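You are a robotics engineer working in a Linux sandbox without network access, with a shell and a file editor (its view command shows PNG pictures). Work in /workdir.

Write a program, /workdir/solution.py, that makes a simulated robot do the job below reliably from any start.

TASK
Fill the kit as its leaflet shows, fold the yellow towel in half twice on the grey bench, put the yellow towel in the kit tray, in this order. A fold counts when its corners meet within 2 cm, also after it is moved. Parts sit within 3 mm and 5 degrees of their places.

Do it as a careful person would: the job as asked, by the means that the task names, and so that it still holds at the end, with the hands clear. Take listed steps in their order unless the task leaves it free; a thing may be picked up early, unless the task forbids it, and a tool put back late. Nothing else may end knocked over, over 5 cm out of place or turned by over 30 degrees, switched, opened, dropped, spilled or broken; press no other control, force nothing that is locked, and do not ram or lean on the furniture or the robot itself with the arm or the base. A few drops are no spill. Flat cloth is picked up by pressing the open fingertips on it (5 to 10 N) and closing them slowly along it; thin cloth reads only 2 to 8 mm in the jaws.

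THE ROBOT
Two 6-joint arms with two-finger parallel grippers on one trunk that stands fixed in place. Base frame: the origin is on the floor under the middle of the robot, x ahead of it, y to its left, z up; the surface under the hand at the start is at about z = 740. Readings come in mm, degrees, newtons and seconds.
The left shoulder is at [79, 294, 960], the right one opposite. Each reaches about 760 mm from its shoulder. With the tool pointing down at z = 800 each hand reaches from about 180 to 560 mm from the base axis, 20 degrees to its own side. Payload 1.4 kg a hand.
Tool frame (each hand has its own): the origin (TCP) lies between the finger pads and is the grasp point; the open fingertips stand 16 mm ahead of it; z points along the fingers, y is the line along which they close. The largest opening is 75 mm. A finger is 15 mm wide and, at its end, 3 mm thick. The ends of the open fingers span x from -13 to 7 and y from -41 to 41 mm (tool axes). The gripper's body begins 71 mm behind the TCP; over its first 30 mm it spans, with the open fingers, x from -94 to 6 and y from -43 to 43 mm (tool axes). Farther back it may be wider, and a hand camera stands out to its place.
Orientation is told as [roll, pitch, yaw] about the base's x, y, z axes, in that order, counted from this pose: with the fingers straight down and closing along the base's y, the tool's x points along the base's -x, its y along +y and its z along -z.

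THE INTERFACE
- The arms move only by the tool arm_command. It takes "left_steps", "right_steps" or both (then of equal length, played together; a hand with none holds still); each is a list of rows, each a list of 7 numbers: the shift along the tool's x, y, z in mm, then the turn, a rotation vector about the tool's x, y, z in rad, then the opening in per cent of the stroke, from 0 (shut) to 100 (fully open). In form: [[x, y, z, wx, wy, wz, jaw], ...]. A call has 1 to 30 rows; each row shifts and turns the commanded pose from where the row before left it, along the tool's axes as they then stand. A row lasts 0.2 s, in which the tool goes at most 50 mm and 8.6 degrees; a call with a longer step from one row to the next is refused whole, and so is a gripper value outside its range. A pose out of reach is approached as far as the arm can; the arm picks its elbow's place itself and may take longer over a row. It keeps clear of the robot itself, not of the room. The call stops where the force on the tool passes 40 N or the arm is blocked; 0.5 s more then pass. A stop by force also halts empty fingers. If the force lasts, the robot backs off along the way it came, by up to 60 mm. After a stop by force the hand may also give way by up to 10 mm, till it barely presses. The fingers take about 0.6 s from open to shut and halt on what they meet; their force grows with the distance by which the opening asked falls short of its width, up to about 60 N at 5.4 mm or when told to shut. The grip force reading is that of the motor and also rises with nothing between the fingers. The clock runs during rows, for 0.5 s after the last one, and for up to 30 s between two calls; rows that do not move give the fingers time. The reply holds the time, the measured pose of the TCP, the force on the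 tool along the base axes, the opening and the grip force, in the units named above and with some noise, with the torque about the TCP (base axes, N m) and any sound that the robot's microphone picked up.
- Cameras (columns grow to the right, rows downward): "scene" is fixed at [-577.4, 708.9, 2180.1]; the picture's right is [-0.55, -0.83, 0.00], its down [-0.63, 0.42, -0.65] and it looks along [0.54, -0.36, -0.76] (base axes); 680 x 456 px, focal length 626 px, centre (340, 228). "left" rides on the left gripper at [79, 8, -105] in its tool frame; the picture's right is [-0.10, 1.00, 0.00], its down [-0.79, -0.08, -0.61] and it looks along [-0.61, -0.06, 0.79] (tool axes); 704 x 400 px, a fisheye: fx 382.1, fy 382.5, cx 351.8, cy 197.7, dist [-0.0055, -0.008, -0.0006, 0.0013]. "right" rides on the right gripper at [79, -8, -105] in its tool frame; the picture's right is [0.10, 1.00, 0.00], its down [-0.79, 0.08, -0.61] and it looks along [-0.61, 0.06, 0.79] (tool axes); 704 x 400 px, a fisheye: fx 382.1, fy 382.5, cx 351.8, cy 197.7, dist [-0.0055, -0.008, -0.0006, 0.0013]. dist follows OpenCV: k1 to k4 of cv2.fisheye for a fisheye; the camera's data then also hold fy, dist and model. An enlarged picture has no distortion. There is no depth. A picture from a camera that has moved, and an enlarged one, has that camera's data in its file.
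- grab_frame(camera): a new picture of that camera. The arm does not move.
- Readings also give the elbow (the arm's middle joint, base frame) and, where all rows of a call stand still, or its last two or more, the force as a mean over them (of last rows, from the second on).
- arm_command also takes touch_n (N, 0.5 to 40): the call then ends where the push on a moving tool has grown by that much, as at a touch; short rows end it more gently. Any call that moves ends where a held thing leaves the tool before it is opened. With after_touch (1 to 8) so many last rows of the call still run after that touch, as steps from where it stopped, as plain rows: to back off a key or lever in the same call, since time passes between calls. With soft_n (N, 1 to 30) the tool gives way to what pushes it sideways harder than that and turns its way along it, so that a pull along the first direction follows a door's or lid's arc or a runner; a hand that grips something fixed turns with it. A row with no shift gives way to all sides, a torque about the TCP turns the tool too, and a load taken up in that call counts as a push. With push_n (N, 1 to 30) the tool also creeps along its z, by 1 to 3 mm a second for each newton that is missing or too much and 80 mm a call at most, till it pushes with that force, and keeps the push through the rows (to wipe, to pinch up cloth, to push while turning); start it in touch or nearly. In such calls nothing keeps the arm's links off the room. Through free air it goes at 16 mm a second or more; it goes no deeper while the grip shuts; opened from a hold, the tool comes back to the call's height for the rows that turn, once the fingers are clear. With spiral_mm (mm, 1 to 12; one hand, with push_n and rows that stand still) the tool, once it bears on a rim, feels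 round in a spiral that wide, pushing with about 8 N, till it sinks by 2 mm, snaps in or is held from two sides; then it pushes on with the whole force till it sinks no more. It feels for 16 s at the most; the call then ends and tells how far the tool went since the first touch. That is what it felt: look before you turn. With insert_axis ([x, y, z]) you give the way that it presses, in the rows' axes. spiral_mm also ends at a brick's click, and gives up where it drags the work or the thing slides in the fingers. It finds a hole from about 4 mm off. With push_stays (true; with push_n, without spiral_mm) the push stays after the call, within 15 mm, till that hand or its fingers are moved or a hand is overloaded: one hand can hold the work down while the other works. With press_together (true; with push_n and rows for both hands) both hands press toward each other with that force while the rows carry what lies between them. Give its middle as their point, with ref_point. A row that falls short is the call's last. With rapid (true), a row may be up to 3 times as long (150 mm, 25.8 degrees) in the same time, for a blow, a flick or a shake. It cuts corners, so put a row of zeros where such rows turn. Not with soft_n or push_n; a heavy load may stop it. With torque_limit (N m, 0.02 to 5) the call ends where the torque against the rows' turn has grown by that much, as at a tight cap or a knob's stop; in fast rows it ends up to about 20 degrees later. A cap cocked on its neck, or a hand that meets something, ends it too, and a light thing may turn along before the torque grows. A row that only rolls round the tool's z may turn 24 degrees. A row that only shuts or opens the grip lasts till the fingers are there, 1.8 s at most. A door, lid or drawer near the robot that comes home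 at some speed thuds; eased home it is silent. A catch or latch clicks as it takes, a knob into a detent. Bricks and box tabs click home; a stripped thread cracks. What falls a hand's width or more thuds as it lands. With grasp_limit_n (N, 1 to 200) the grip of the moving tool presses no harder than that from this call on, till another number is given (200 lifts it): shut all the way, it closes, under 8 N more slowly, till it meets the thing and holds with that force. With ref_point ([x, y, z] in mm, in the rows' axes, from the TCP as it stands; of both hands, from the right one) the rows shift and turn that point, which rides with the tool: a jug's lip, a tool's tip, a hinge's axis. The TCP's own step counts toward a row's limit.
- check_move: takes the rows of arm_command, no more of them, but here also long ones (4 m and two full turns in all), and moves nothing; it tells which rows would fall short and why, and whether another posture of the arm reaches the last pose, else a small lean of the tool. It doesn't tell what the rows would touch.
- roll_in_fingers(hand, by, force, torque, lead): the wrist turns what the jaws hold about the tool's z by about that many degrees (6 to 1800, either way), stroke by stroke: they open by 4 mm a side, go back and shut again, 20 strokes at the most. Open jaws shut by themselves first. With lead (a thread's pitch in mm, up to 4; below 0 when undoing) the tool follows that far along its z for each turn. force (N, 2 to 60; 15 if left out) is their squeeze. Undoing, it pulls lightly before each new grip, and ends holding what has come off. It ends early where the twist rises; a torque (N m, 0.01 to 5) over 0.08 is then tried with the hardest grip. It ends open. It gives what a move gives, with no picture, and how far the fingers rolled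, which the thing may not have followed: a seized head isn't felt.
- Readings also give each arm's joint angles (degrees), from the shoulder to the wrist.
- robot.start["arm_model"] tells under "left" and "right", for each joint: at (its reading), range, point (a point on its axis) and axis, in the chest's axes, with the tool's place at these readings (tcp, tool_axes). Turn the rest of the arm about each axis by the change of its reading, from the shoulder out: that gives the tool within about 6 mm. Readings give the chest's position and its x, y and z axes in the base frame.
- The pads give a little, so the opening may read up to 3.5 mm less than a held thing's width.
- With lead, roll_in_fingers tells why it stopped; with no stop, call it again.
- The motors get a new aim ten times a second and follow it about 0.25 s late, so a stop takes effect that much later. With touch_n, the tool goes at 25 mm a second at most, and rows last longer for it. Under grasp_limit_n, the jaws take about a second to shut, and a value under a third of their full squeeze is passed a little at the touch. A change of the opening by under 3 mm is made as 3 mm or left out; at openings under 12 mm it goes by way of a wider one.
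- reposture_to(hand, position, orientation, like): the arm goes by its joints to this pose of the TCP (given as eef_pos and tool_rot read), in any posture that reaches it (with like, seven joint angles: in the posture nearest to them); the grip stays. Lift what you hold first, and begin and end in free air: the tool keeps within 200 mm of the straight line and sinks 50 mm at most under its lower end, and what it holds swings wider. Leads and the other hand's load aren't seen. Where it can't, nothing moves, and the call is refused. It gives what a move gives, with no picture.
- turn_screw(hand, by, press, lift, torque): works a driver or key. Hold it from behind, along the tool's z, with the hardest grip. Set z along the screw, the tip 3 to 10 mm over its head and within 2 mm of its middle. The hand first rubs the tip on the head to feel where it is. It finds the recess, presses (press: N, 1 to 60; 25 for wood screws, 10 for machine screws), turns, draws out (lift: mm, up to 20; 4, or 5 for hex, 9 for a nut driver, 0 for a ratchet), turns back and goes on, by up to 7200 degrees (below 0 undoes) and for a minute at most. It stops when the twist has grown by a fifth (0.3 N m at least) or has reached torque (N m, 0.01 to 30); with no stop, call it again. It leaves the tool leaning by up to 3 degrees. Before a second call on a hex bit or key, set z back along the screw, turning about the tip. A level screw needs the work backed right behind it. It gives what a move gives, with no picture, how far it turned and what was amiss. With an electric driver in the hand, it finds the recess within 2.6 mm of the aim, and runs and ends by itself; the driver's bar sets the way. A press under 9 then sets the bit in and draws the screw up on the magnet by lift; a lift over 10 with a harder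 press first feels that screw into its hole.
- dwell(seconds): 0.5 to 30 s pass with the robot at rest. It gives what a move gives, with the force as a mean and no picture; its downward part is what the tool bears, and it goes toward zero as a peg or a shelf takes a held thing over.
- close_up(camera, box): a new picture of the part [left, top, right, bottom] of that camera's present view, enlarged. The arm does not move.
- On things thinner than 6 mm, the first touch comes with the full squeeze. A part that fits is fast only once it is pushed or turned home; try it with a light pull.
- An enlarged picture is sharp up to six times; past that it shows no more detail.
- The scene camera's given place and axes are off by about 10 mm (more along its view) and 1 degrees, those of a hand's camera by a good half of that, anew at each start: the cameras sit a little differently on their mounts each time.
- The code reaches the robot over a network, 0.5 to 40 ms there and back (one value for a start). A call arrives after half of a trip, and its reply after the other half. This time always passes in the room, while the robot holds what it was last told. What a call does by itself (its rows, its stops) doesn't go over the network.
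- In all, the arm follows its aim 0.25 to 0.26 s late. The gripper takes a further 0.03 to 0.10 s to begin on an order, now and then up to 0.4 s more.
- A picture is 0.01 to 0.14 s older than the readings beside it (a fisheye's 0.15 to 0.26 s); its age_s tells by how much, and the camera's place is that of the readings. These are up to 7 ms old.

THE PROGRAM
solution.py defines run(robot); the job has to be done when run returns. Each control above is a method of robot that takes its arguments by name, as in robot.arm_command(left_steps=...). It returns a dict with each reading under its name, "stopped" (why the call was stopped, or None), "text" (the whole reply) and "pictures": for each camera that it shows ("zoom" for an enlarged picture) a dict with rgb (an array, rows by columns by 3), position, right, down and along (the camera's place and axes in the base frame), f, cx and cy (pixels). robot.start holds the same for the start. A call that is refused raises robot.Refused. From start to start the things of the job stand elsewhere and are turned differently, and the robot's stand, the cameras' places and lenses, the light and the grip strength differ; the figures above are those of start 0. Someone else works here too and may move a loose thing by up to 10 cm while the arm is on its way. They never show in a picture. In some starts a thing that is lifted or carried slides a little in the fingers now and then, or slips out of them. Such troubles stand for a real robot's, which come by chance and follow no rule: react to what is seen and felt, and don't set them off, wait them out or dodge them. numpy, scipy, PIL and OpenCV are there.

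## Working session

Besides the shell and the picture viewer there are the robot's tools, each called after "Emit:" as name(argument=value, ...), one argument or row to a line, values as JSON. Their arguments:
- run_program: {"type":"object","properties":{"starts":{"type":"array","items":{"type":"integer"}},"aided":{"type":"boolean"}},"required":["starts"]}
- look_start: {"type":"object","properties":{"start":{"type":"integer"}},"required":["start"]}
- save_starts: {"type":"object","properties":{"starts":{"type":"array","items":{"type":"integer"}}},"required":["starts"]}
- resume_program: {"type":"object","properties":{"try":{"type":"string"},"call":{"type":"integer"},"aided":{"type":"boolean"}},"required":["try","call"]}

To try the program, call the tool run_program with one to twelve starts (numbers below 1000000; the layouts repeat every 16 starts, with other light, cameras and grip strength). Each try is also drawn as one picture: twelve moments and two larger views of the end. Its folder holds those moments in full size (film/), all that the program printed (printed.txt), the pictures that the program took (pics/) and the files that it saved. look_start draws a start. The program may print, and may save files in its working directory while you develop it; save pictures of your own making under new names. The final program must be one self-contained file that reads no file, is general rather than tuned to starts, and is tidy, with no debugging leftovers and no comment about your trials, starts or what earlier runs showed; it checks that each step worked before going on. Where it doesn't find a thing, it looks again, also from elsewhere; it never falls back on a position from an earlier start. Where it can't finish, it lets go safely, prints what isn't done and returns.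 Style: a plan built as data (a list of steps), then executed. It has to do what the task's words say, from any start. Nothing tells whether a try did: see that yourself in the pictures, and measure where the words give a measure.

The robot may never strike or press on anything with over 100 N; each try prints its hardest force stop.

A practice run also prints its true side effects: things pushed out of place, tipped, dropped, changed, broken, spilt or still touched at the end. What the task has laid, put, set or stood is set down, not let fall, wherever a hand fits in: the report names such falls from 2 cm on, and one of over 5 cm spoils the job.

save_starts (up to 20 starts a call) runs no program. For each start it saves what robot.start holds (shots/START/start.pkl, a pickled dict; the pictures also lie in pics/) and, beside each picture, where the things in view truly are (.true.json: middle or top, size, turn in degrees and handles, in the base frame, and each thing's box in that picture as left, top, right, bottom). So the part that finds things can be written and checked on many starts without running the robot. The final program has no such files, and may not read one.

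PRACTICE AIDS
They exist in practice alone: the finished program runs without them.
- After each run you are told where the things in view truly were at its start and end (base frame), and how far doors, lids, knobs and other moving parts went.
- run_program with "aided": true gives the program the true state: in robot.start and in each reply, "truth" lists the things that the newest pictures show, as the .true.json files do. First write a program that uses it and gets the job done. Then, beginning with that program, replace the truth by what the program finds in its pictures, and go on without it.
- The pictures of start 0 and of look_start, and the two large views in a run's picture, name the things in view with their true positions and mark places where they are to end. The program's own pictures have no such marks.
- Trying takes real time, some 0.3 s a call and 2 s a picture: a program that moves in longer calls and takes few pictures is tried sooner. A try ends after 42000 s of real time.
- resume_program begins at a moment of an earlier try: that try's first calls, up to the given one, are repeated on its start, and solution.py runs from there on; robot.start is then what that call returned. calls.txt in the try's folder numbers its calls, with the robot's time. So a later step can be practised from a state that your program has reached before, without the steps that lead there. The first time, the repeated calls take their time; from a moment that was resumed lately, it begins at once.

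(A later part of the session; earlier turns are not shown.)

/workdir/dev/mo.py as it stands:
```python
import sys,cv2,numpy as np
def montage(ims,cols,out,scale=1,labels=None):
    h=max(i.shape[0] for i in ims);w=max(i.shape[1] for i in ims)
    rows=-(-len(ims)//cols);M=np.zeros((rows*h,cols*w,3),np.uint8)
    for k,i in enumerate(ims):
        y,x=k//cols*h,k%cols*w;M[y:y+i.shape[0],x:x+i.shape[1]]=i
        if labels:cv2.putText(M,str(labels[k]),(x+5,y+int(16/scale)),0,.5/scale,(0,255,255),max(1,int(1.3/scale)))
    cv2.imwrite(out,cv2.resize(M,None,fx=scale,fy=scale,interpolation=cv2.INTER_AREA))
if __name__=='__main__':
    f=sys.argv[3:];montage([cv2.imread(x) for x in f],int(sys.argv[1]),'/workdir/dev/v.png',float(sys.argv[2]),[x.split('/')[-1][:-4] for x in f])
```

```bash
cd /workdir && cat src/h_cloth.py src/j_plan.py
```

```text
# ---------------------------------------------------------------- handling cloth

PINCH_FORCE, PINCH_SPAN, PINCH_INSET = 7.0, 58.0, 36.0
# Turns of a hand about the axes of a hanger, those that disturb the cloth least coming first.
NUDGE_COST = np.array([1, 0.3, 1.3])
NUDGES = np.array(sorted(itertools.product(range(-72, 73, 8), repeat=3), key=lambda angles: length(NUDGE_COST * angles)))
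IMPOSSIBLE = 1000


def tip_pose(place, axes):
    """The hand's pose with the lowest edge of its fingertips at this place."""
    drop = np.minimum(axes[..., 2, 0] * 7, axes[..., 2, 0] * -13)
    return pose(place - FINGERTIP * axes[..., 2] - drop[..., None] * UP, axes)


def hand_room(work, arm, tools, opening=20.0):
    """How freely the hand can take each pose; negative where it cannot."""
    room = np.minimum(arm.slack(tools) - 2, arm.body_room(tools) - 8)
    shape = hand_points(arm, opening)
    points, margin = apply_each(tools[room > 0], shape), np.where(shape[:, 2] > -20, -10, 8)
    rooms = [points[..., 2] - margin, work.leaflet_room(points) - 10, work.tray_room(points) - margin / 2,
             parts_room(work, points, None) - 4]
    room[room > 0] = np.minimum(room[room > 0], np.min(rooms, (0, 2), initial=10))
    return room


def cheapest(choices):
    """Given each hand's poses with their costs: the best set in which the arms keep apart, and its cost."""
    picks = {arm: np.argsort(costs)[:90] for arm, (_, costs) in choices.items()}
    tools, costs = ([choices[arm][column][pick] for arm, pick in picks.items()] for column in (0, 1))
    total = costs[0]
    if len(choices) == 2:
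        total = np.add.outer(*costs) + crowding(arms_apart(*zip(choices, tools)) / 3 - 7)
    best = np.unravel_index(np.argmin(total), total.shape)
    return {arm: poses[k] for arm, poses, k in zip(choices, tools, best)}, total[best]


def crowding(room):
    """The cost of having so little room."""
    return 5 * np.maximum(5 - room, 0) + IMPOSSIBLE * (room <= 0)


def eased(work, tools, bar=np.eye(4)):
    """The poses nearest to these that the hands can take with their fingertips in the same places."""
    for count, enough in ((1, 15), (300, IMPOSSIBLE), (len(NUDGES), np.inf)):
        turns = bar[:3, :3] @ turn(np.radians(NUDGES[:count])) @ bar[:3, :3].T
        choices = {}
        for arm, tool in tools.items():
            poses = pose(apply(tool, FINGERTIP * UP), turns @ tool[:3, :3]) @ pose(-FINGERTIP * UP)
            choices[arm] = poses, length(NUDGES[:count] * NUDGE_COST) + crowding(hand_room(work, arm, poses))
        best, cost = cheapest(choices)
        if cost < enough:
            break
    return best


def check_arrival(tools):
    if max(gap(arm.tool, tool)[0] for arm, tool in tools.items()) > 35:
        raise Failure("the hands did not get where they were sent")


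def glide(work, stations, step, rest=0, bar=np.eye(4)):
    """Take the fingertips through these sets of poses, the hands turning only as far as they must."""
    path = [{arm: arm.aim for arm in stations[0]}]
    for station in stations:
        tools = eased(work, station, bar)
        if max(gap(path[-1][arm], tools[arm])[1] for arm in tools) > 12:
            path.append(eased(work, {arm: blend(path[-1][arm], tools[arm], 0.5) for arm in tools}, bar))
        path.append(tools)
    work.move({arm: [tools[arm] for tools in path[1:]] for arm in path[0]}, step, rest)
    check_arrival(path[-1])


def pinches(work, arm, place, axes, yaws, travel=UP):
    """Poses with their costs for a pinch along one of the headings `axes`, the middle one for choice.

    The hand faces roughly one of the `yaws`, and can go on by `travel` without turning.
    """
    axis, yaw, lean = (values.ravel() for values in np.meshgrid(axes, yaws, np.arange(-30, 55, 3)))
    tools = tip_pose(place, hand_axes(axis + 90 * np.sign(wrapped(yaw - axis)), lean))
    room = np.min([hand_room(work, arm, tools, 55), arm.slack(shifted(tools, travel + 40 * UP)),
                   arm.body_room(shifted(tools, 55 * UP)) - 4], 0)
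    room[room > 0] = np.minimum(room[room > 0], hand_room(work, arm, shifted(tools[room > 0], travel)))
    return tools, abs(lean) + 1.7 * abs(axis - np.mean(axes)) + 12 * abs(arm.angles_for(tools)[:, 5]) + crowding(room)


def plan_pinch(work, places, axes, yaws, play=0, hands=None, travels=(UP, UP)):
    """The best hands and poses for pinches at one or two places on the bench, or None."""
    places, slews = raised(places), np.arange(-play, play + 1, 10)
    places[:, 2] = TRAY_FLOOR * (work.tray_room(places + UP) < 0)
    teams = [arms for arms in itertools.permutations(hands or work.arms, len(places))
             if (places[0] - places[-1]) @ (arms[0].shoulder - arms[-1].shoulder) >= 0]
    plans = [cheapest({arm: pinches(work, arm, place, axis + slews, yaw, travel)
                       for arm, place, axis, yaw, travel in zip(arms, places, axes, yaws, travels)}) for arms in teams]
    tools, cost = min(plans, key=lambda plan: plan[1])
    return tools if cost < IMPOSSIBLE else None


def holds(arm):
    return arm.squeeze > 1.2 and arm.width > 1.5


def hover(work, tools, opening):
    """Bring the open hands over these poses, each from its own side."""
    for arm in work.arms:
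        if arm not in tools:
            work.park(arm)
    above = eased(work, {arm: work.outward(arm, shifted(tools[arm], 85 * UP), 120 * (len(tools) - 1)) for arm in tools})
    for arm in sorted(above, key=work.is_parked):
        arm.jaw = opening
        work.reach(arm, above[arm], 120)
    work.move({arm: [shifted(tool, 55 * UP)] for arm, tool in tools.items()}, step=20, rest=1)


def press(work, tools, tolerance):
    """Set the fingertips down on the cloth and press on it."""
    near = {arm: shifted(tool, 10 * UP) for arm, tool in tools.items()}
    work.move({arm: [tool] for arm, tool in near.items()}, step=20, rest=1)
    check_arrival(near)
    work.settle(near, tolerance)
    work.move({arm: [shifted(arm.aim, -9 * UP)] for arm in tools}, step=6)
    work.bear_down(tools, PINCH_FORCE)
    log('press', *[(inverse(t) @ a.tool @ pose(16 * UP))[:3, 3] - 16 * UP for a, t in tools.items()])


def pinch(work, tools, opening=PINCH_SPAN, tolerance=20):
    """Gather the cloth into a ridge between the fingertips; a hand that misses tries again, opened wider."""
    hover(work, tools, opening)
    for _ in range(3):
        press(work, tools, tolerance)
        clamp(work, tools)
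        tools = {arm: tool for arm, tool in tools.items() if not holds(arm)}
        if not tools:
            return
        full(work, *tools)
        work.move({arm: [shifted(tool, 25 * UP)] for arm, tool in tools.items()}, step=12)
        work.set_jaws({arm: STROKE for arm in tools})
    raise Failure("the fingers did not catch the cloth")


def work_jaws(work, arms, opening, anchor=None):
    """Take the jaws slowly to this opening; the finger nearer to the point `anchor` stays in its place."""
    count, paths, openings = int(max(abs(arm.jaw - opening) for arm in arms) / 4.4) + 1, {}, {}
    for arm in arms:
        way = arm.aim[:3, 1] * [1, 1, abs(arm.aim[2, 1]) > 0.4]
        way *= 0 if anchor is None else np.sign(way @ (anchor - arm.aim[:3, 3]))
        openings[arm] = [*np.linspace(arm.jaw, opening, count)[1:], opening, opening]
        paths[arm] = [shifted(arm.aim, (arm.jaw - jaw) / 2 * way) for jaw in openings[arm]]
    work.follow(paths, openings, grasp_limit_n=9)


def clamp(work, arms, anchor=None):
    """Shut the jaws gently on the cloth, and harder where it resists."""
    work_jaws(work, arms, 0, anchor)
    log('pinch', *[(a.hand[0], a.width) for a in arms])
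    wads = {arm: 0 for arm in arms if arm.width > 7}
    if wads:
        work.set_jaws(wads, grasp_limit_n=35)
        log('wad', *[a.width for a in wads])


class Hanger:
    """The hands that hold the cloth, moved as one rigid bar.

    The bar's frame lies midway between the fingertips, with y along the bar; the cloth trails along x.
    """

    def __init__(self, work, arms, trailing):
        tips = [apply(arm.tool, FINGERTIP * UP) for arm in arms]
        if len(tips) == 2:
            trailing += wrapped(heading(tips[0] - tips[1]) + 90 - trailing, 180)
        self.work = work
        self.frame = pose(raised(np.mean(tips, 0)), yawed(trailing))
        self.hands = {arm: inverse(at_height(self.frame, tip[2])) @ arm.tool for arm, tip in zip(arms, tips)}
        self.sides = {arm: np.sign(round(apply(hand, FINGERTIP * UP)[1])) for arm, hand in self.hands.items()}

    @property
    def place(self):
        return self.frame[:2, 3]

    @property
    def loaded(self):
        return all(map(holds, self.hands))

    def go(self, frames, step=25.0, rest=0):
        """Carry the bar through these frames."""
        spans = [(*ends, int(max(np.divide(gap(*ends), (170, 35)))) + 1) for ends in zip([self.frame, *frames], frames)]
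        frames = [blend(first, second, (k + 1) / count) for first, second, count in spans for k in range(count)]
        glide(self.work, [{arm: frame @ hand for arm, hand in self.hands.items()} for frame in frames], step, rest, frames[-1])
        self.frame = frames[-1]

    def widen(self, distance):
        self.hands = {arm: shifted(hand, [0, self.sides[arm] * distance / 2, 0]) for arm, hand in self.hands.items()}

    def tighten(self):
        """Draw the hands apart till the cloth holds them back; returns how far apart they are then."""
        for _ in range(10):
            self.widen(24)
            self.go([self.frame], 6, 1)
            asked, span = (length(np.subtract(*(apply(tool, FINGERTIP * UP) for tool in tools)))
                           for tools in (self.hands.values(), [arm.tool for arm in self.hands]))
            if asked - span > 11 or not self.loaded:
                break
        log('taut', asked, span)
        self.widen(span - asked - 3)
        return span

    def trail(self, end, stations, step):
        """Trail the cloth onto the bench toward the frame `end`; a station is a distance from it, a height and a tilt."""
        frames = [end @ twist([x, 0, z, 0, -tilt, 0]) for x, z, tilt in stations]
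        self.go(frames[:1], 22, 4)
        log('bar', tips(self.work, levelled(self.frame)), rel(levelled(self.frame)))
        say(self.work, 'hung')
        self.go(frames[1:], step, 1)
        say(self.work, 'laid')
        self.work.expect_towel(end, [-50, -180], [stations[0][1] + 20, 180])

    def withdraw(self):
        """Rise from the cloth and feel that none of it has stayed between the fingers."""
        self.widen(90)
        self.go([at_height(levelled(self.frame), 110)])
        self.work.set_jaws({arm: 0 for arm in self.hands}, grasp_limit_n=200)
        say(self.work, 'free')
        if any(map(holds, self.hands)):
            raise Failure("the cloth clings to the fingers")

    def lay_out(self, end, hang, run):
        """Lay out cloth that hangs that far down over the distance `run`, and smooth out the pinched ridges.

        The hands come down toward the cloth, so that a drooping corner is not tucked under; that leaves a pleat.
        """
        self.work.hangings += 1
        beyond = end @ pose([40, 0, 0])
        tools = {arm: beyond @ hand for arm, hand in self.hands.items()}
        tools, _ = cheapest({arm: pinches(self.work, arm, raised(apply(tool, FINGERTIP * UP)),
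                                          heading(tool[:3, 1]) + np.arange(-60, 61, 10), heading(tool[:3, 1]) - 90)
                             for arm, tool in tools.items()})
        log('release', told(tools))
        self.hands = {arm: inverse(beyond) @ tool for arm, tool in tools.items()}
        stations = [(run, hang + 30), (run - 30, hang - 10), (0.8 * hang, 0.75 * hang), (0.48 * hang, 0.45 * hang), (20, 55)]
        self.trail(end, [(min(x, run), z, 0) for x, z in stations], 25)
        self.widen(-16)
        self.go([end @ pose([30, 0, 36]), end @ pose([60, 0, 3])], 7)
        self.work.bear_down(self.hands, 4)
        work_jaws(self.work, self.hands, STROKE, apply(end, [hang, 0, 0]))
        say(self.work, 'open')
        self.go([end @ pose(45 * UP)], 12)
        self.withdraw()

    def double(self, end, hang, run, tilt):
        """Lift cloth by its middle till its halves hang together, and draw it down flat over the distance `run`.

        The ends brush the bench for a long way first, so that no corner is tucked under.
        """
        self.go([at_height(self.frame, z) for z in (60, hang + 35)], 15)
        log('lifted', told({arm: arm.tool for arm in self.hands}), tips(self.work, levelled(self.frame)), rel(levelled(self.frame)))
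        self.go([end @ pose([run, 0, hang + 30])], 22)
        stations = [(run, hang + 12, 0), (run - 20, hang - 3, 0), (run - 75, hang - 27, 0.2), (20, 18, 1), (0, 9, 1)]
        self.trail(end, np.array(stations) * [1, 1, tilt], 15)


def smooth(work, corners, slack, middle):
    """Draw two opposite corners of the open towel apart by `slack`, then brush their tips outward and flat in turn.

    The hands share the way so that the towel turns and moves toward the frame `middle`.
    """
    corners = sorted(corners, key=work.towel.dog_ear)
    tips = np.array([corner.tip for corner in corners])
    ways = unit(tips - tips[::-1])
    axis = heading(ways[0])
    askew = np.clip(np.radians(wrapped(heading(middle[:3, 0]) + 45 - axis, 90)) * TOWEL_DIAGONAL, -slack, slack)
    draws = sum(raised(np.clip(total / 2 + lines @ (middle[:2, 3] - tips.mean(0)), *sorted((0, total)))[:, None] * lines)
                for total, lines in ((slack, ways), (askew, left_of(ways))))
    # A corner that is hard to reach goes without its brushing, or is even held farther in.
    for spans in itertools.product(*[(44 if work.towel.dog_ear(corner) > -2 else 28, 0, -36) for corner in corners]):
        places = tips + (np.minimum(spans, 0)[:, None] - 34) * ways
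        ends = draws + raised(np.maximum(spans, 0)[:, None] * ways)
        tools = plan_pinch(work, places, [axis] * 2, [(axis - 90, axis + 90)] * 2, 80, travels=ends)
        if tools:
            break
    else:
        raise Failure("the towel's corners cannot be reached")
    log('smooth', told(tools), round(slack), draws[:, :2].round().ravel(), spans)
    paths = {}
    for (arm, tool), draw in zip(tools.items(), draws):
        pressing = [arm.preloaded(shifted(tool, share * draw), -5 * UP) for share in (0, 0, 1)]
        paths[arm] = [shifted(tool, 15 * UP), shifted(tool, 2 * UP), *pressing]
    hover(work, tools, 0)
    work.move(paths, step=8, rest=1)
    say(work, 'stroked')
    for (arm, tool), draw, end in zip(tools.items(), draws, ends):
        paths[arm] = [shifted(tool, end + z * UP) for z in (5, 1, 30, 90)]
        work.move({arm: [shifted(tool, draw + 6 * UP), *paths[arm][:2], arm.preloaded(shifted(tool, end), -5 * UP)]}, step=8)
    say(work, 'brushed')
    work.move({arm: path[2:3] for arm, path in paths.items()}, step=15)
    glide(work, [{arm: path[3] for arm, path in paths.items()}], 20)


def uncurl(work, corner, span):
    """Brush a curled tip down and crease it the other way by a pinch of this span, so that it stays down."""
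    way, narrow = raised(toward(corner.inward)), 10
    place = raised(corner.apex) + (span + 5) * way
    tools = plan_pinch(work, [place], [corner.inward], [(corner.inward - 90, corner.inward + 90)], 30)
    if tools is None:
        raise Failure("the towel's corners cannot be reached")
    log('uncurl', span, told(tools), corner.apex)
    hover(work, tools, narrow)
    work.move({arm: [shifted(tool, 7 * UP)] for arm, tool in tools.items()}, step=20, rest=1)
    work_jaws(work, tools, span, place + 100 * way)
    press(work, {arm: shifted(tool, (narrow - span) / 2 * way) for arm, tool in tools.items()}, 2)
    for opening in (4, span + 5):
        work_jaws(work, tools, opening, place + 100 * way)
    work.move({arm: [shifted(arm.tool, 50 * UP)] for arm in tools}, step=10)


# ---------------------------------------------------------------- the plan

def let_go(work):
    """Lower whatever the hands hold, release it and rise clear."""
    for arm in work.arms:
        arm.forget_command()
    laden = [arm for arm in work.arms if holds(arm)]
    if laden:
        overhang = BENCH[0, 0] + 150 - min(arm.tool[0, 3] for arm in laden)
        if work.towel is not None and overhang > 0:
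            busy = [arm for arm in work.arms if not work.is_parked(arm)]
            work.move({arm: [shifted(arm.tool, [overhang, 0, 10])] for arm in busy or laden}, step=20)
        lowered = {arm: [at_height(arm.tool, min(arm.tool[2, 3], GRIP_HEIGHT - PAD_AHEAD))] for arm in laden}
        work.move(lowered, step=10, touch_n=12)
        work.set_jaws({arm: arm.width + JAW_SPARE if work.towel is None else 60 for arm in laden})
    low = [arm for arm in work.arms if arm.tool[2, 3] < 80]
    if low:
        work.move({arm: [drawn_back(arm.tool), at_height(work.outward(arm, drawn_back(arm.tool), 60 * (len(low) - 1)), 110)]
                   for arm in low}, step=12)
    part_arms(work)


def part_arms(work):
    """Take the arms apart in small steps, each the way that gains most room."""
    shifts = 30 * np.array(list(itertools.product((-1, 0, 1), (-1, 0, 1), (0, 1))))
    for arm, other in [work.arms, work.arms[::-1]] * 5:
        tools = shifted(arm.tool, shifts)
        room = arms_apart((arm, tools), (other, other.tool[None]))[:, 0]
        if room.min() > 20:
            return
        work.move({arm: [tools[np.argmax(room - crowding(hand_room(work, arm, tools)))]]}, step=15)


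def clear_hands(work):
    for arm in work.arms:
        work.park(arm)


@dataclass(frozen=True)
class Step:
    """One step of the plan. When it fails, the work is taken up again `back` steps before it."""

    task: str
    action: Callable
    arguments: tuple = ()
    back: int = 0
    tries: int = 2


JOB = [
    Step("find the kit tray", find_tray),
    Step("draw the tray clear of the robot", uncover_tray, back=1),
    Step("calibrate the left arm", calibrate_arm, ("left",)),
    Step("calibrate the right arm", calibrate_arm, ("right",)),
    Step("find the leaflet", find_leaflet),
    Step("read the leaflet", read_leaflet, back=1),
    Step("find the kit's parts", find_parts),
    Step("put the ink jars in their pockets", fill_pockets, ("jar",), back=1, tries=3),
    Step("put the stamps in their pockets", fill_pockets, ("stamp",), back=2, tries=3),
    Step("check the kit", check_kit, back=3, tries=3),
    Step("slide the tray aside", make_room),
    Step("spread the towel", spread_towel, tries=8),
    Step("smooth the towel", smooth_towel, back=1, tries=20),
    Step("lay the towel's corner down", lay_corner_down, back=2, tries=8),
    Step("fold the towel once", fold_once, back=3, tries=8),
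    Step("check the first fold", check_fold, back=4, tries=8),
    Step("raise a ridge across the doubled towel", raise_ridge, back=1, tries=5),
    Step("fold the towel again", fold_again, back=6, tries=5),
    Step("check the second fold", check_stack, back=7, tries=6),
    Step("put the towel in the tray", stow_towel, back=8, tries=6),
    Step("check the towel in the tray", check_tray, back=9, tries=4),
]
TIDYING = [
    Step("slide the tray back", fetch_tray),
    Step("take the hands clear", clear_hands),
]


def execute(work, plan):
    """Work through the plan; returns the steps that are left undone."""
    position, failures = 0, Counter()
    while position < len(plan):
        step = plan[position]
        try:
            step.action(work, *step.arguments)
            position += 1
        except (Failure, work.robot.Refused, ValueError, LookupError, cv2.error) as trouble:
            print(f"Trouble in the step '{step.task}': {trouble}.")
            let_go(work)
            failures[step] += 1
            if failures[step] == step.tries or isinstance(trouble, Hopeless):
                break
            position -= step.back
    return plan[position:]


def run(robot):
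    work = Workplace(robot)
    undone = execute(work, JOB) + execute(work, TIDYING)
    print("Not done: " + "; ".join(step.task for step in undone) if undone else "The job is done.")
```

```bash
cd /workdir && cat dev/w17.py; python3 dev/w17.py '^(169|171)'; cat sm.py | head -60
```

```text
import sys,os,re,numpy as np
A=[]
def cc(l):
    m=re.search(r'(\[-?\d+,-?\d+,-?\d+\]) (\[\[\S+\]\]) SPREAD',l)
    if m:c=np.array(eval(m[1]));return np.r_[[c],c+eval(m[2])]
    w=l.split()[-1];return np.array(eval(w)) if w[:2]=='[[' else None
for r in sorted(os.listdir('/workdir/runs')):
    if not re.search(sys.argv[1],r) or not os.path.exists(f'/workdir/runs/{r}/out.txt'):continue
    st=None
    for l in open(f'/workdir/runs/{r}/out.txt'):
        w=l.split()
        if len(w)<2:continue
        if w[1]=='shape' and st is None:last=cc(l)
        if w[1]=='F1' and last is not None:
            d=last[:,:2]-last[:,:2].mean(0);o=[np.argmax(d@s) for s in([1,1],[-1,1],[-1,-1],[1,-1])];st=None
        elif w[1]=='grip':st=[]
        elif w[1]=='FAIL':st=None
        elif st is not None and w[1] in('hung','laid','shape','out'):
            st.append((w[1],cc(l)))
            if w[1]=='out':
                S=[c[o] for k,c in st];S=[c-c[0] for c in S];A.append([S[0],S[1],S[2],S[-1]])
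                f=lambda c:' '.join('%3d,%3d,%2d'%tuple(p) for p in c[1:])+' e%2d'%np.linalg.norm(c[:,None]-c,axis=2).max()
                print('%-8s'%r.replace('_start','/'),o[0],'| bench',f(S[2]),'| tray',f(S[-1]));st=None
A=np.array(A);np.set_printoptions(precision=1,suppress=True,linewidth=200)
for k,n in enumerate(('hung','laid','bench','tray')):print(n,np.median(A[:,k,1:],0).tolist(),A[:,k,1:].std(0).round(1).tolist())
169/75   3 | bench   4,  2,-4   0, -1,-5  11,-14,-5 e18 | tray   3,  6,-3  -1,  4,-4  10, -4,-5 e13
169/79   0 | bench  -7,  4,-5   0,  1,-12   2,-16,-12 e23 | tray  -6,  6,-4  -2,  5,-11  -1, -3,-12 e13
169/81   2 | bench  -2,  1,-7   0, -2,-8   4, -8,-8 e12 | tray   0,  2,-5  -2,  2,-6   2, -1,-7 e 7
169/83   3 | bench  -8,  5,-1 -11,  1,-2   2,-17,-2 e24 | tray  -7,  6,-1 -11,  7,-2   1, -7,-3 e18
169/86   2 | bench  -4,  4,-4  -1,  2,-5   1,-17,-4 e21 | tray  -2,  6,-4   0,  4,-6   0, -2,-7 e 8
171/88   3 | bench   0,  3,-4   1,  1,-6   7,-10,-7 e15 | tray   2,  6,-4   2,  4,-6   7, -2,-7 e10
171/89   0 | bench   6,  2,-4   8, -2,-4   5,-40, 5 e42 | tray   2,  4,-1   2,  3,-3   5,-14,-8 e19
171/91   3 | bench  -1,  1,-2   2, -1,-3  15,-19,-3 e25 | tray  -2,  5,-2   1,  4,-4  10, -6,-5 e16
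171/92   0 | bench  -6,  3,-1  -2,  1,-2  -1,-14,-2 e17 | tray  -3,  8,-1   0,  8,-2  -2,  1,-4 e 8
171/93   2 | bench  -5,  3,-6   2, -4,-7   0,-13,-8 e16 | tray  -5,  6,-8  -1,  2,-8  -2, -4,-10 e11
171/96   3 | bench   1,  4,-10  -5,  6,-11   2, -8,-12 e15 | tray   2,  7,-9  -3,  9,-10   2,  3,-13 e13
hung [[-4.0, -9.0, -9.0], [-1.0, -16.0, -7.0], [1.0, -28.0, 0.0]] [[5.5, 7.7, 2.9], [4.4, 9.4, 2.8], [4.6, 6.3, 5.0]]
laid [[-2.0, 3.0, -4.0], [0.0, -1.0, -5.0], [2.0, -16.0, -5.0]] [[4.5, 1.3, 2.6], [4.5, 3.0, 3.1], [4.6, 8.5, 4.9]]
bench [[-2.0, 3.0, -4.0], [0.0, 1.0, -5.0], [2.0, -14.0, -5.0]] [[4.3, 1.2, 2.5], [4.5, 2.5, 3.2], [4.7, 8.4, 4.7]]
tray [[-2.0, 6.0, -4.0], [-1.0, 4.0, -6.0], [2.0, -3.0, -7.0]] [[3.4, 1.5, 2.6], [3.4, 2.2, 2.9], [4.3, 4.3, 3.1]]
import sys,os,re
R=[r for r in sorted(os.listdir('/workdir/runs')) if re.search(sys.argv[1],r)]
for r in R:
    o=[];k=3
    for l in (open(f'/workdir/runs/{r}/out.txt') if os.path.exists(f'/workdir/runs/{r}/out.txt') else []):
        w=l.split()
        if 'CP next' in l:k=int(w[3])
        elif ' shape ' in l:
            m=re.search(r'\] -?\d+ \[(\S+?)\.? (\S+?)\.?\] (\d+)',l);s=f'{m[1]}x{m[2]}/{m[3]}'
            if k==10:o.append(w[2][1:] if w[2][0]=='0' else w[2])
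            elif k==11:o.append('S'+s)
            elif k==12:pass
            else:
                e=re.search(r'SPREAD (\d+)',l);c=re.search(r'(\[\[.*\]\])$',l.strip())
                if c and not e:
                    import numpy as np
                    c=np.array(eval(c[1]));d=np.linalg.norm(c[:,None]-c,axis=-1)+np.eye(4)*999;e=[0,'%d,%d'%(d.min(),d.min(1).max())]
                if k not in(15,18):o.append({14:"F1",17:"F2",19:"TRAY"}.get(k,str(k))+f'@{w[0][:-1]}({s} e{e[1] if e else ""})')
        elif w[1:2]==['trail']:o.append('T')
        elif w[1:2]==['pinch'] and re.search(r', 0\.[0-9]( |$)',l.strip()):o.append('x')
        elif w[1:2]==['uncurl']:o.append('U')
        elif w[1:2]==['FLIP']:o.append('FLIP')
        elif w[1:2]==['heights']:o.append('h%.0f/%s'%(max(map(float,re.search(r'\[(.*?)\]',l)[1].split())),max([int(z) for z in re.findall(r',(-?\d+)\]',l)],default='')))
        elif w[1:2]==['taut']:o.append('H%d'%float(w[3]))
        elif 'FAIL' in l:o.append('<<'+w[0]+' '.join(w[-6:])+'>>')
        elif 'REACH' in l:o.append('R'+('b' if 'body' in l else 'a' if 'other arm' in l else ''))
        elif 'STOP' in l and 'left the tool' not in l:o.append('STOP@'+w[0])
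        elif 'real time' in l:o.append('t'+w[-1])
        elif 'Error' in l:o.append(l.strip())
    print(r,' '.join(o))
```

```bash
cd /workdir && grep -n "CP next" runs/171_start91/out.txt | tail -12; awk '/CP next 15/,0' runs/171_start91/out.txt | cut -c1-260; for r in runs/171_*; do echo $r $(grep "CP next 16" $r/out.txt | head -1); done; cat dev/v8.py | head -30; grep -n "def full\|def say\|def closeups\|def steps" -A14 dev/dbg.py | head -120
```

```text
98:341: CP next 11 spread_towel t 704.8 831
110:377: CP next 12 smooth_towel t 797.4 948
112:382: CP next 13 lay_corner_down t 808.3 956
122:404: CP next 14 fold_once t 865.2 1086
124:410: CP next 15 check_fold t 879.2 1098
131:429: CP next 16 raise_ridge t 930.6 1181
138:448: CP next 17 fold_again t 973.0 1255
140:457: CP next 18 check_stack t 990.7 1305
143:467: CP next 19 stow_towel t 1016.5 1370
145:475: CP next 20 check_tray t 1031.8 1382
149:490: CP next 21 fetch_tray t 1064.5 1421
150:492: CP next 22 clear_hands t 1071.5 1425
410: CP next 15 check_fold t 879.2 1098
410: F2 ['r', -1, 15, 0] [[79,-167,5],[74,-170,1],[79,162,1],[81,164,3]]
417: press [2.9 -0.1 -1.1]
418: STOP stopped in row 10 right hand: the held thing left the tool; the commanded pose is now the measured one
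419: pinch 'r', 5.9
421: ridge [-105. 0. 36.] [[48,-134,6],[45,-137,1],[46,132,1],[47,134,3]]
428: shape 0.42 [-92. 64.] 0 [157. 282.] 8 [1, 3, 4, 5] [[-9,-74,6],[-12,-77,1],[-6,192,1],[-5,194,3]]
429: CP next 16 raise_ridge t 930.6 1181
437: pinch 'r', 4.6
437: grip ['r', 0, 36, 0] [17. 3. 15.] [[84,-124,5],[80,-128,1],[85,130,1],[87,131,3]]
439: lifted ['r', 0, 35, -1] [[558., 232., 204.], [-1., 1., 175.]] [[0,-63,33],[6,-52,23],[10,-50,22],[21,-58,29]]
441: bar [[587., 379., 204.], [-1., 2., 158.]] [[3,-64,18],[9,-53,7],[14,-50,5],[31,-54,14]]
441: hung 0.0/39.2N z204 4.6/10.8N z158 [136,39,18] [[-11,6,-11],[-14,11,-13],[-10,28,-4]] SPREAD 30
442: laid 0.0/39.4N z204 4.6/11.1N z21 [139,-45,1] [[-13,17,0],[-16,21,1],[-15,21,3]] SPREAD 26
448: CP next 17 fold_again t 973.0 1255
452: shape 0.15 [53. -77.] 95 [94. 163.] 7 [0, 8, 5, 5] [139,-45,1] [[-13,18,0],[-16,20,1],[-15,19,3]] SPREAD 26
457: CP next 18 check_stack t 990.7 1305
462: pinch 'r', 5.6
466: out 0.0/39.5N z203 20.5/0.1N z88 [137,-270,6] [[-9,10,1],[-12,11,3],[-10,6,5]] SPREAD 17
467: CP next 19 stow_towel t 1016.5 1370
470: shape 0.26 [53. -347.] 93 [169. 162.] 6 [4, 7, 9, 9] [137,-270,6] [[-9,10,1],[-12,11,3],[-10,6,5]] SPREAD 17
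475: CP next 20 check_tray t 1031.8 1382
478: refind right [3.9 -342.7 2.5] -0.46
478: drag [0. 0.] [-15. -111. 27.] ['r', 0, 0, 0] 9.71
489: refind right [1.9 -1.2 1.4] 1.08
490: CP next 21 fetch_tray t 1064.5 1421
492: CP next 22 clear_hands t 1071.5 1425
492: real time 1425
runs/171_start114
runs/171_start130
runs/171_start87
runs/171_start88 473: CP next 16 raise_ridge t 1076.0 1789
runs/171_start89 475: CP next 16 raise_ridge t 1114.2 1613
runs/171_start90
runs/171_start91 429: CP next 16 raise_ridge t 930.6 1181
runs/171_start92 571: CP next 16 raise_ridge t 1279.2 1746
runs/171_start93 592: CP next 16 raise_ridge t 1410.5 1983
runs/171_start94
runs/171_start95
runs/171_start96 550: CP next 16 raise_ridge t 1229.5 1695
import sys,os
exec(open('/workdir/dev/sol.py').read())
from mo import montage
ims=[];lab=[]
for a in sys.argv[4:]:
    s,ns=a.split(':');r=f'{sys.argv[1]}_start{s}';V=views(r)
    for n in ns.split(','):
        lo,hi=(n.split('-')*2)[:2]
        for l in V:
            if int(lo)<=l['n']<=int(hi):
                ims.append(np.ascontiguousarray(l['view'].rgb[...,::-1]));lab.append(f"s{s} {l['n']} {l['tag']}")
montage(ims,int(sys.argv[2]),'v.png',float(sys.argv[3]),lab)
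70:def full(w,*arms):
71-    for a in arms:w.tag='snap';w.look(a)
72:def say(w,t,extra=None):
73-    log(t,*[f'{a.width}/{a.squeeze}N z{apply(a.tool,[0,0,16])[2]:.0f}' for a in w.arms],CC() if extra is None else [e.round() for e in extra.values()])
74-    if t in SNAP.get(Rig.k,''):peek(w)
75-    if t.upper() in SNAP.get(Rig.k,''):full(w,*w.arms)
76-def show(w):
77-    s=w.towel;f,size,stray=s.rectangle()
78-    log('shape',round(s.share,2),f[:2,3].round(),round(heading(f[:3,0])),size.round(),round(stray),[round(c.bluntness) for c in s.quadrangle()] if stray<30 else '',CC())
79-def mark(w):
80-    checkpoint(w,Rig.k,'mark')
81-    if time.time()-_T0>getattr(Rig,'cap',9999):raise Failure('CAP')
82-def _key(r):return '/workdir/dev/cp/%.1f_%.0f_%.0f.pkl'%(r['clock'],*[np.round(sum(r[h+'_eef_pos'])/5) for h in HANDS])
83-def checkpoint(w,k,name):
84-    r=w.call('dwell',seconds=.5);rb=w.robot;w.robot=None
85-    import io,sys
86-    S=dict(w=_plain(w),n=Rig.n,k=k,truth=Rig.truth,T0=getattr(Rig,'T0',None),pos=r['left_eef_pos']+r['right_eef_pos']);pickle.dump(S,open(_key(r),'wb'));pickle.dump(S,open(f'cp{Rig.n}.pkl','wb'));w.robot=rb;log('CP next',k,name,'t',r['clock'],round(time.time()-_T0))
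--
104:def steps(robot,first=None,last=99,fails=99,snaps={},cap=1900):
105-    SNAP.update(snaps);Rig.cap=cap
106-    w,k=restore(robot);k=max(k,3) if first is None else first;L=JOB[1:]+TIDYING;F=Counter()
107-    w.__dict__.setdefault('towel_area',raised(grid([-170,170],[150,550],30)).reshape(-1,3));w.__dict__.setdefault('towel_trailing',0);w.__dict__.setdefault('hangings',0);w.towel and w.towel.__dict__.setdefault('trailing',0);w.__dict__.setdefault('towel_size',np.array([320,335]))
108-    while k<min(len(L),last):
109-        s=L[k];Rig.k=k
110-        try:s.action(w,*s.arguments);k+=1
111-        except (Failure,robot.Refused) as e:
112-            log('FAIL',s.task,e);let_go(w);F[s]+=1;k-=s.back
113-            if F[s]==s.tries or sum(v for q,v in F.items() if q.action not in(smooth_towel,spread_towel) and L.index(q)>8)>=fails:last=0
114-        checkpoint(w,k,s.action.__name__)
115-        if time.time()-_T0>cap and k<13:log('CAP');break
116-    return w
117-
118-def rel(f):return str(apply(inverse(f),apply(Rig.T0,Rig.truth['yellow towel']['own_corners'])).round().astype(int).tolist()).replace(', ',',') if 'yellow towel' in Rig.truth else ''
--
121:def closeups(w):
122-    f,size,_=w.towel.rectangle();w.tag='close';a=min(w.arms,key=w.is_parked)
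123-    w.look(a,raised(np.r_[w.towel.points-25,w.towel.points+25,w.towel.points+[25,-25],w.towel.points-[25,-25]]));VIEWS[-1].update(outline=w.towel.points,k=Rig.k);w.tag=''
124-    if Rig.k in(17,19):
125-        q=w.towel.quadrangle()[1];p=raised(q.apex+18*toward(q.inward)+45*np.array([[1,1],[1,-1],[-1,1],[-1,-1]]),5)
126-        w.face(a,p,within=330,normal=unit(np.r_[-toward(q.inward-30),.9]),steepness=.5);w.tag='slant';w.look(a,p);w.tag='';VIEWS[-1].update(outline=w.towel.points,k=Rig.k)
```

```bash
cd /workdir && python3 dev/v8.py 171 3 0.8 91:436-463
```

```text
(no output)
```

View /workdir/dev/v.png

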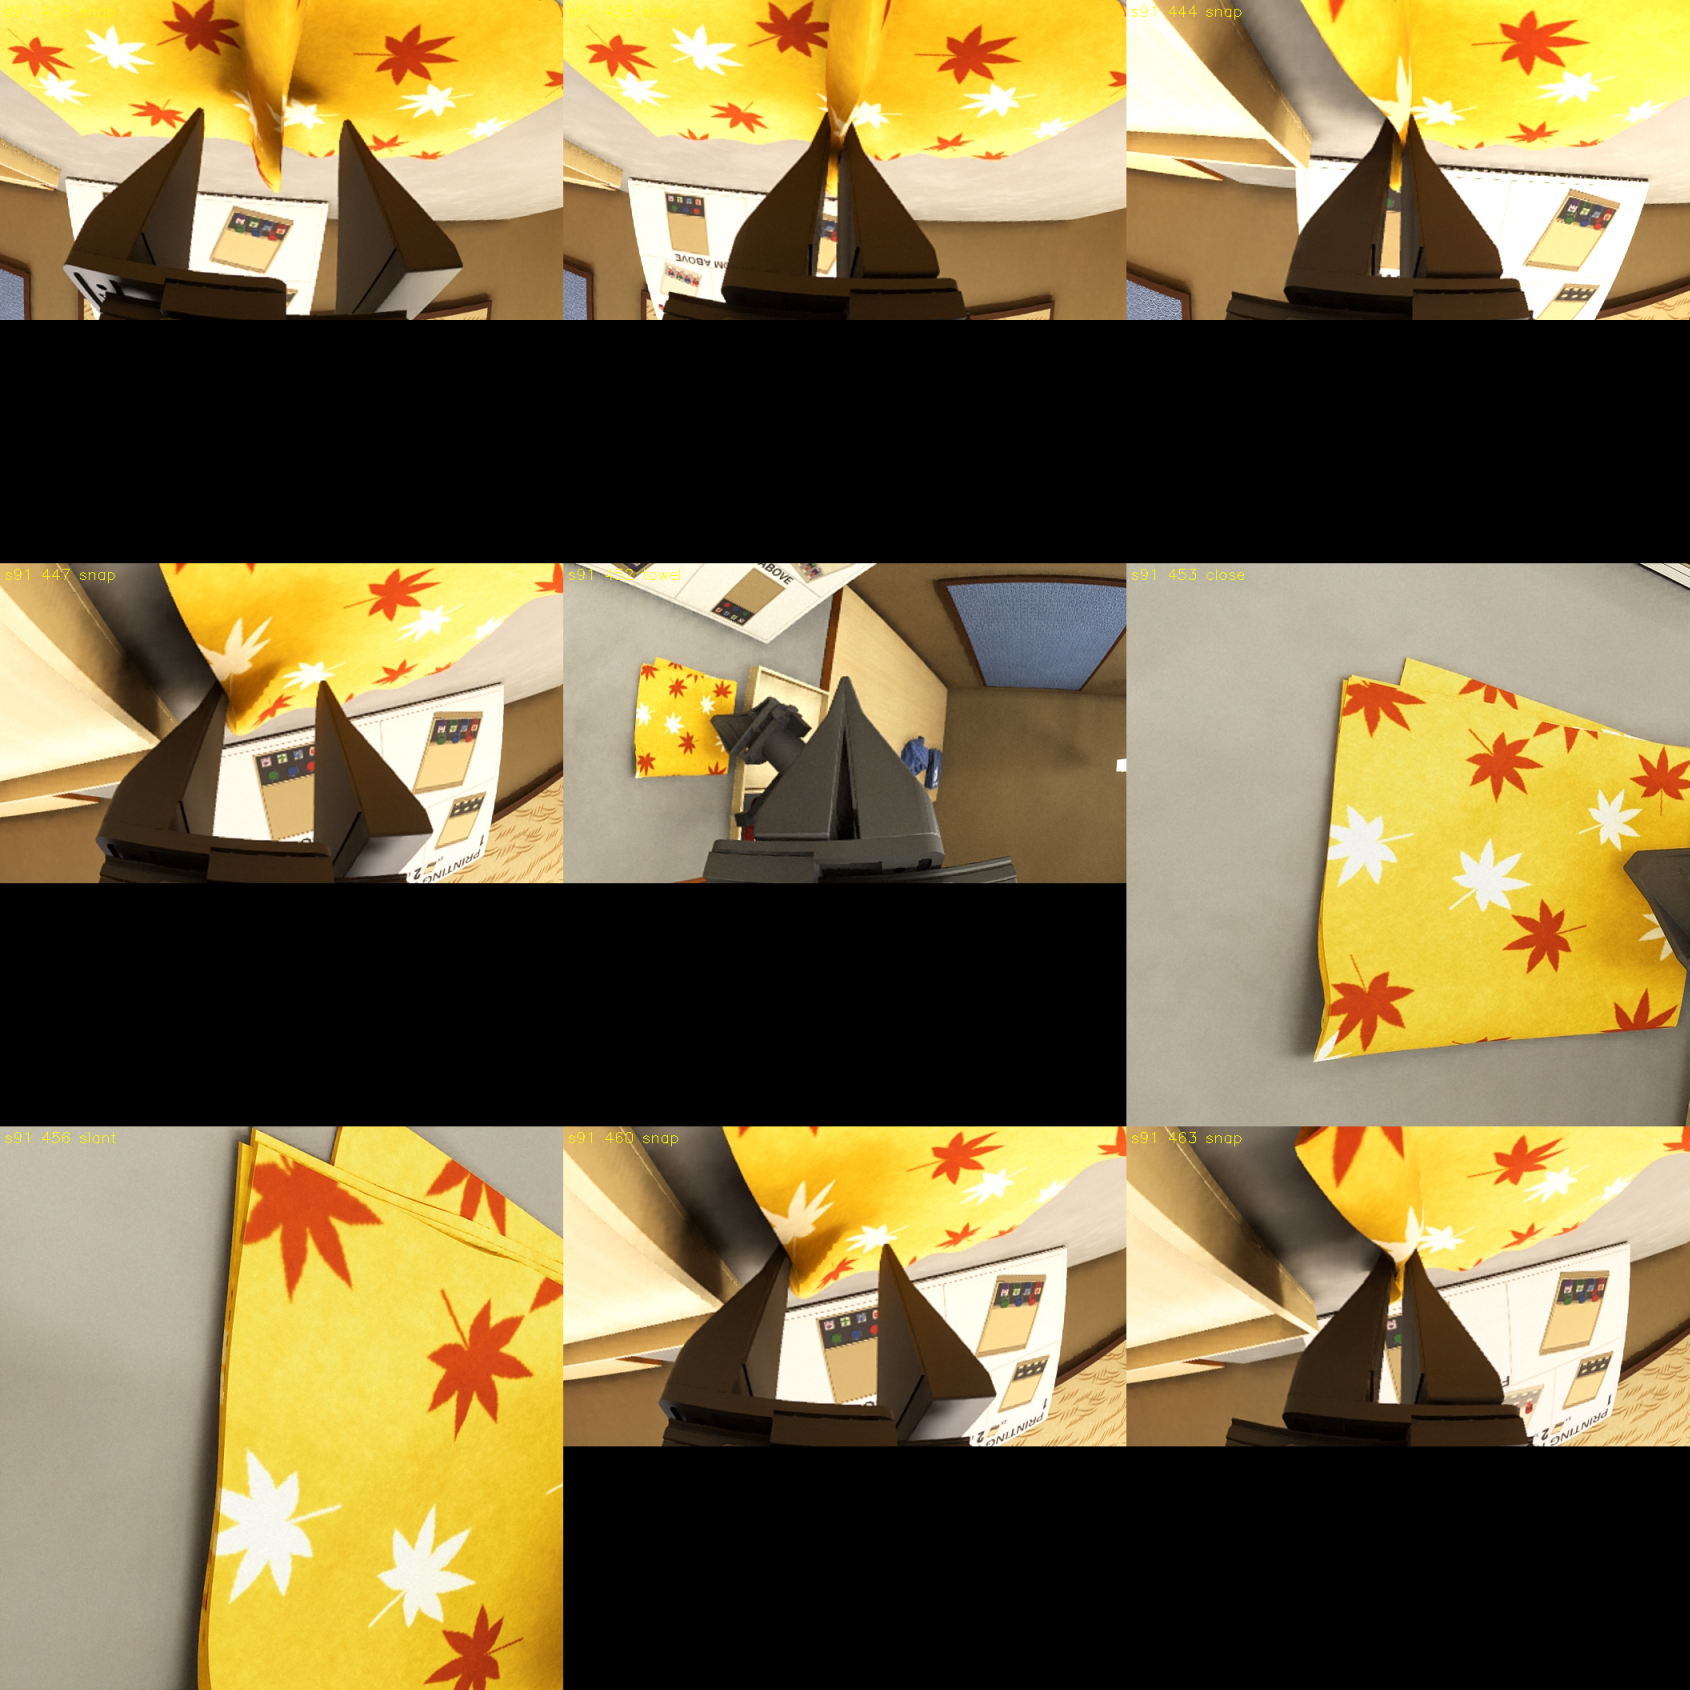

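```bash
cd /workdir && ls -la v.png; mv v.png dev/v.png
```

```text
-rw-r--r-- 1 agent agent 2629967 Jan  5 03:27 v.png
```

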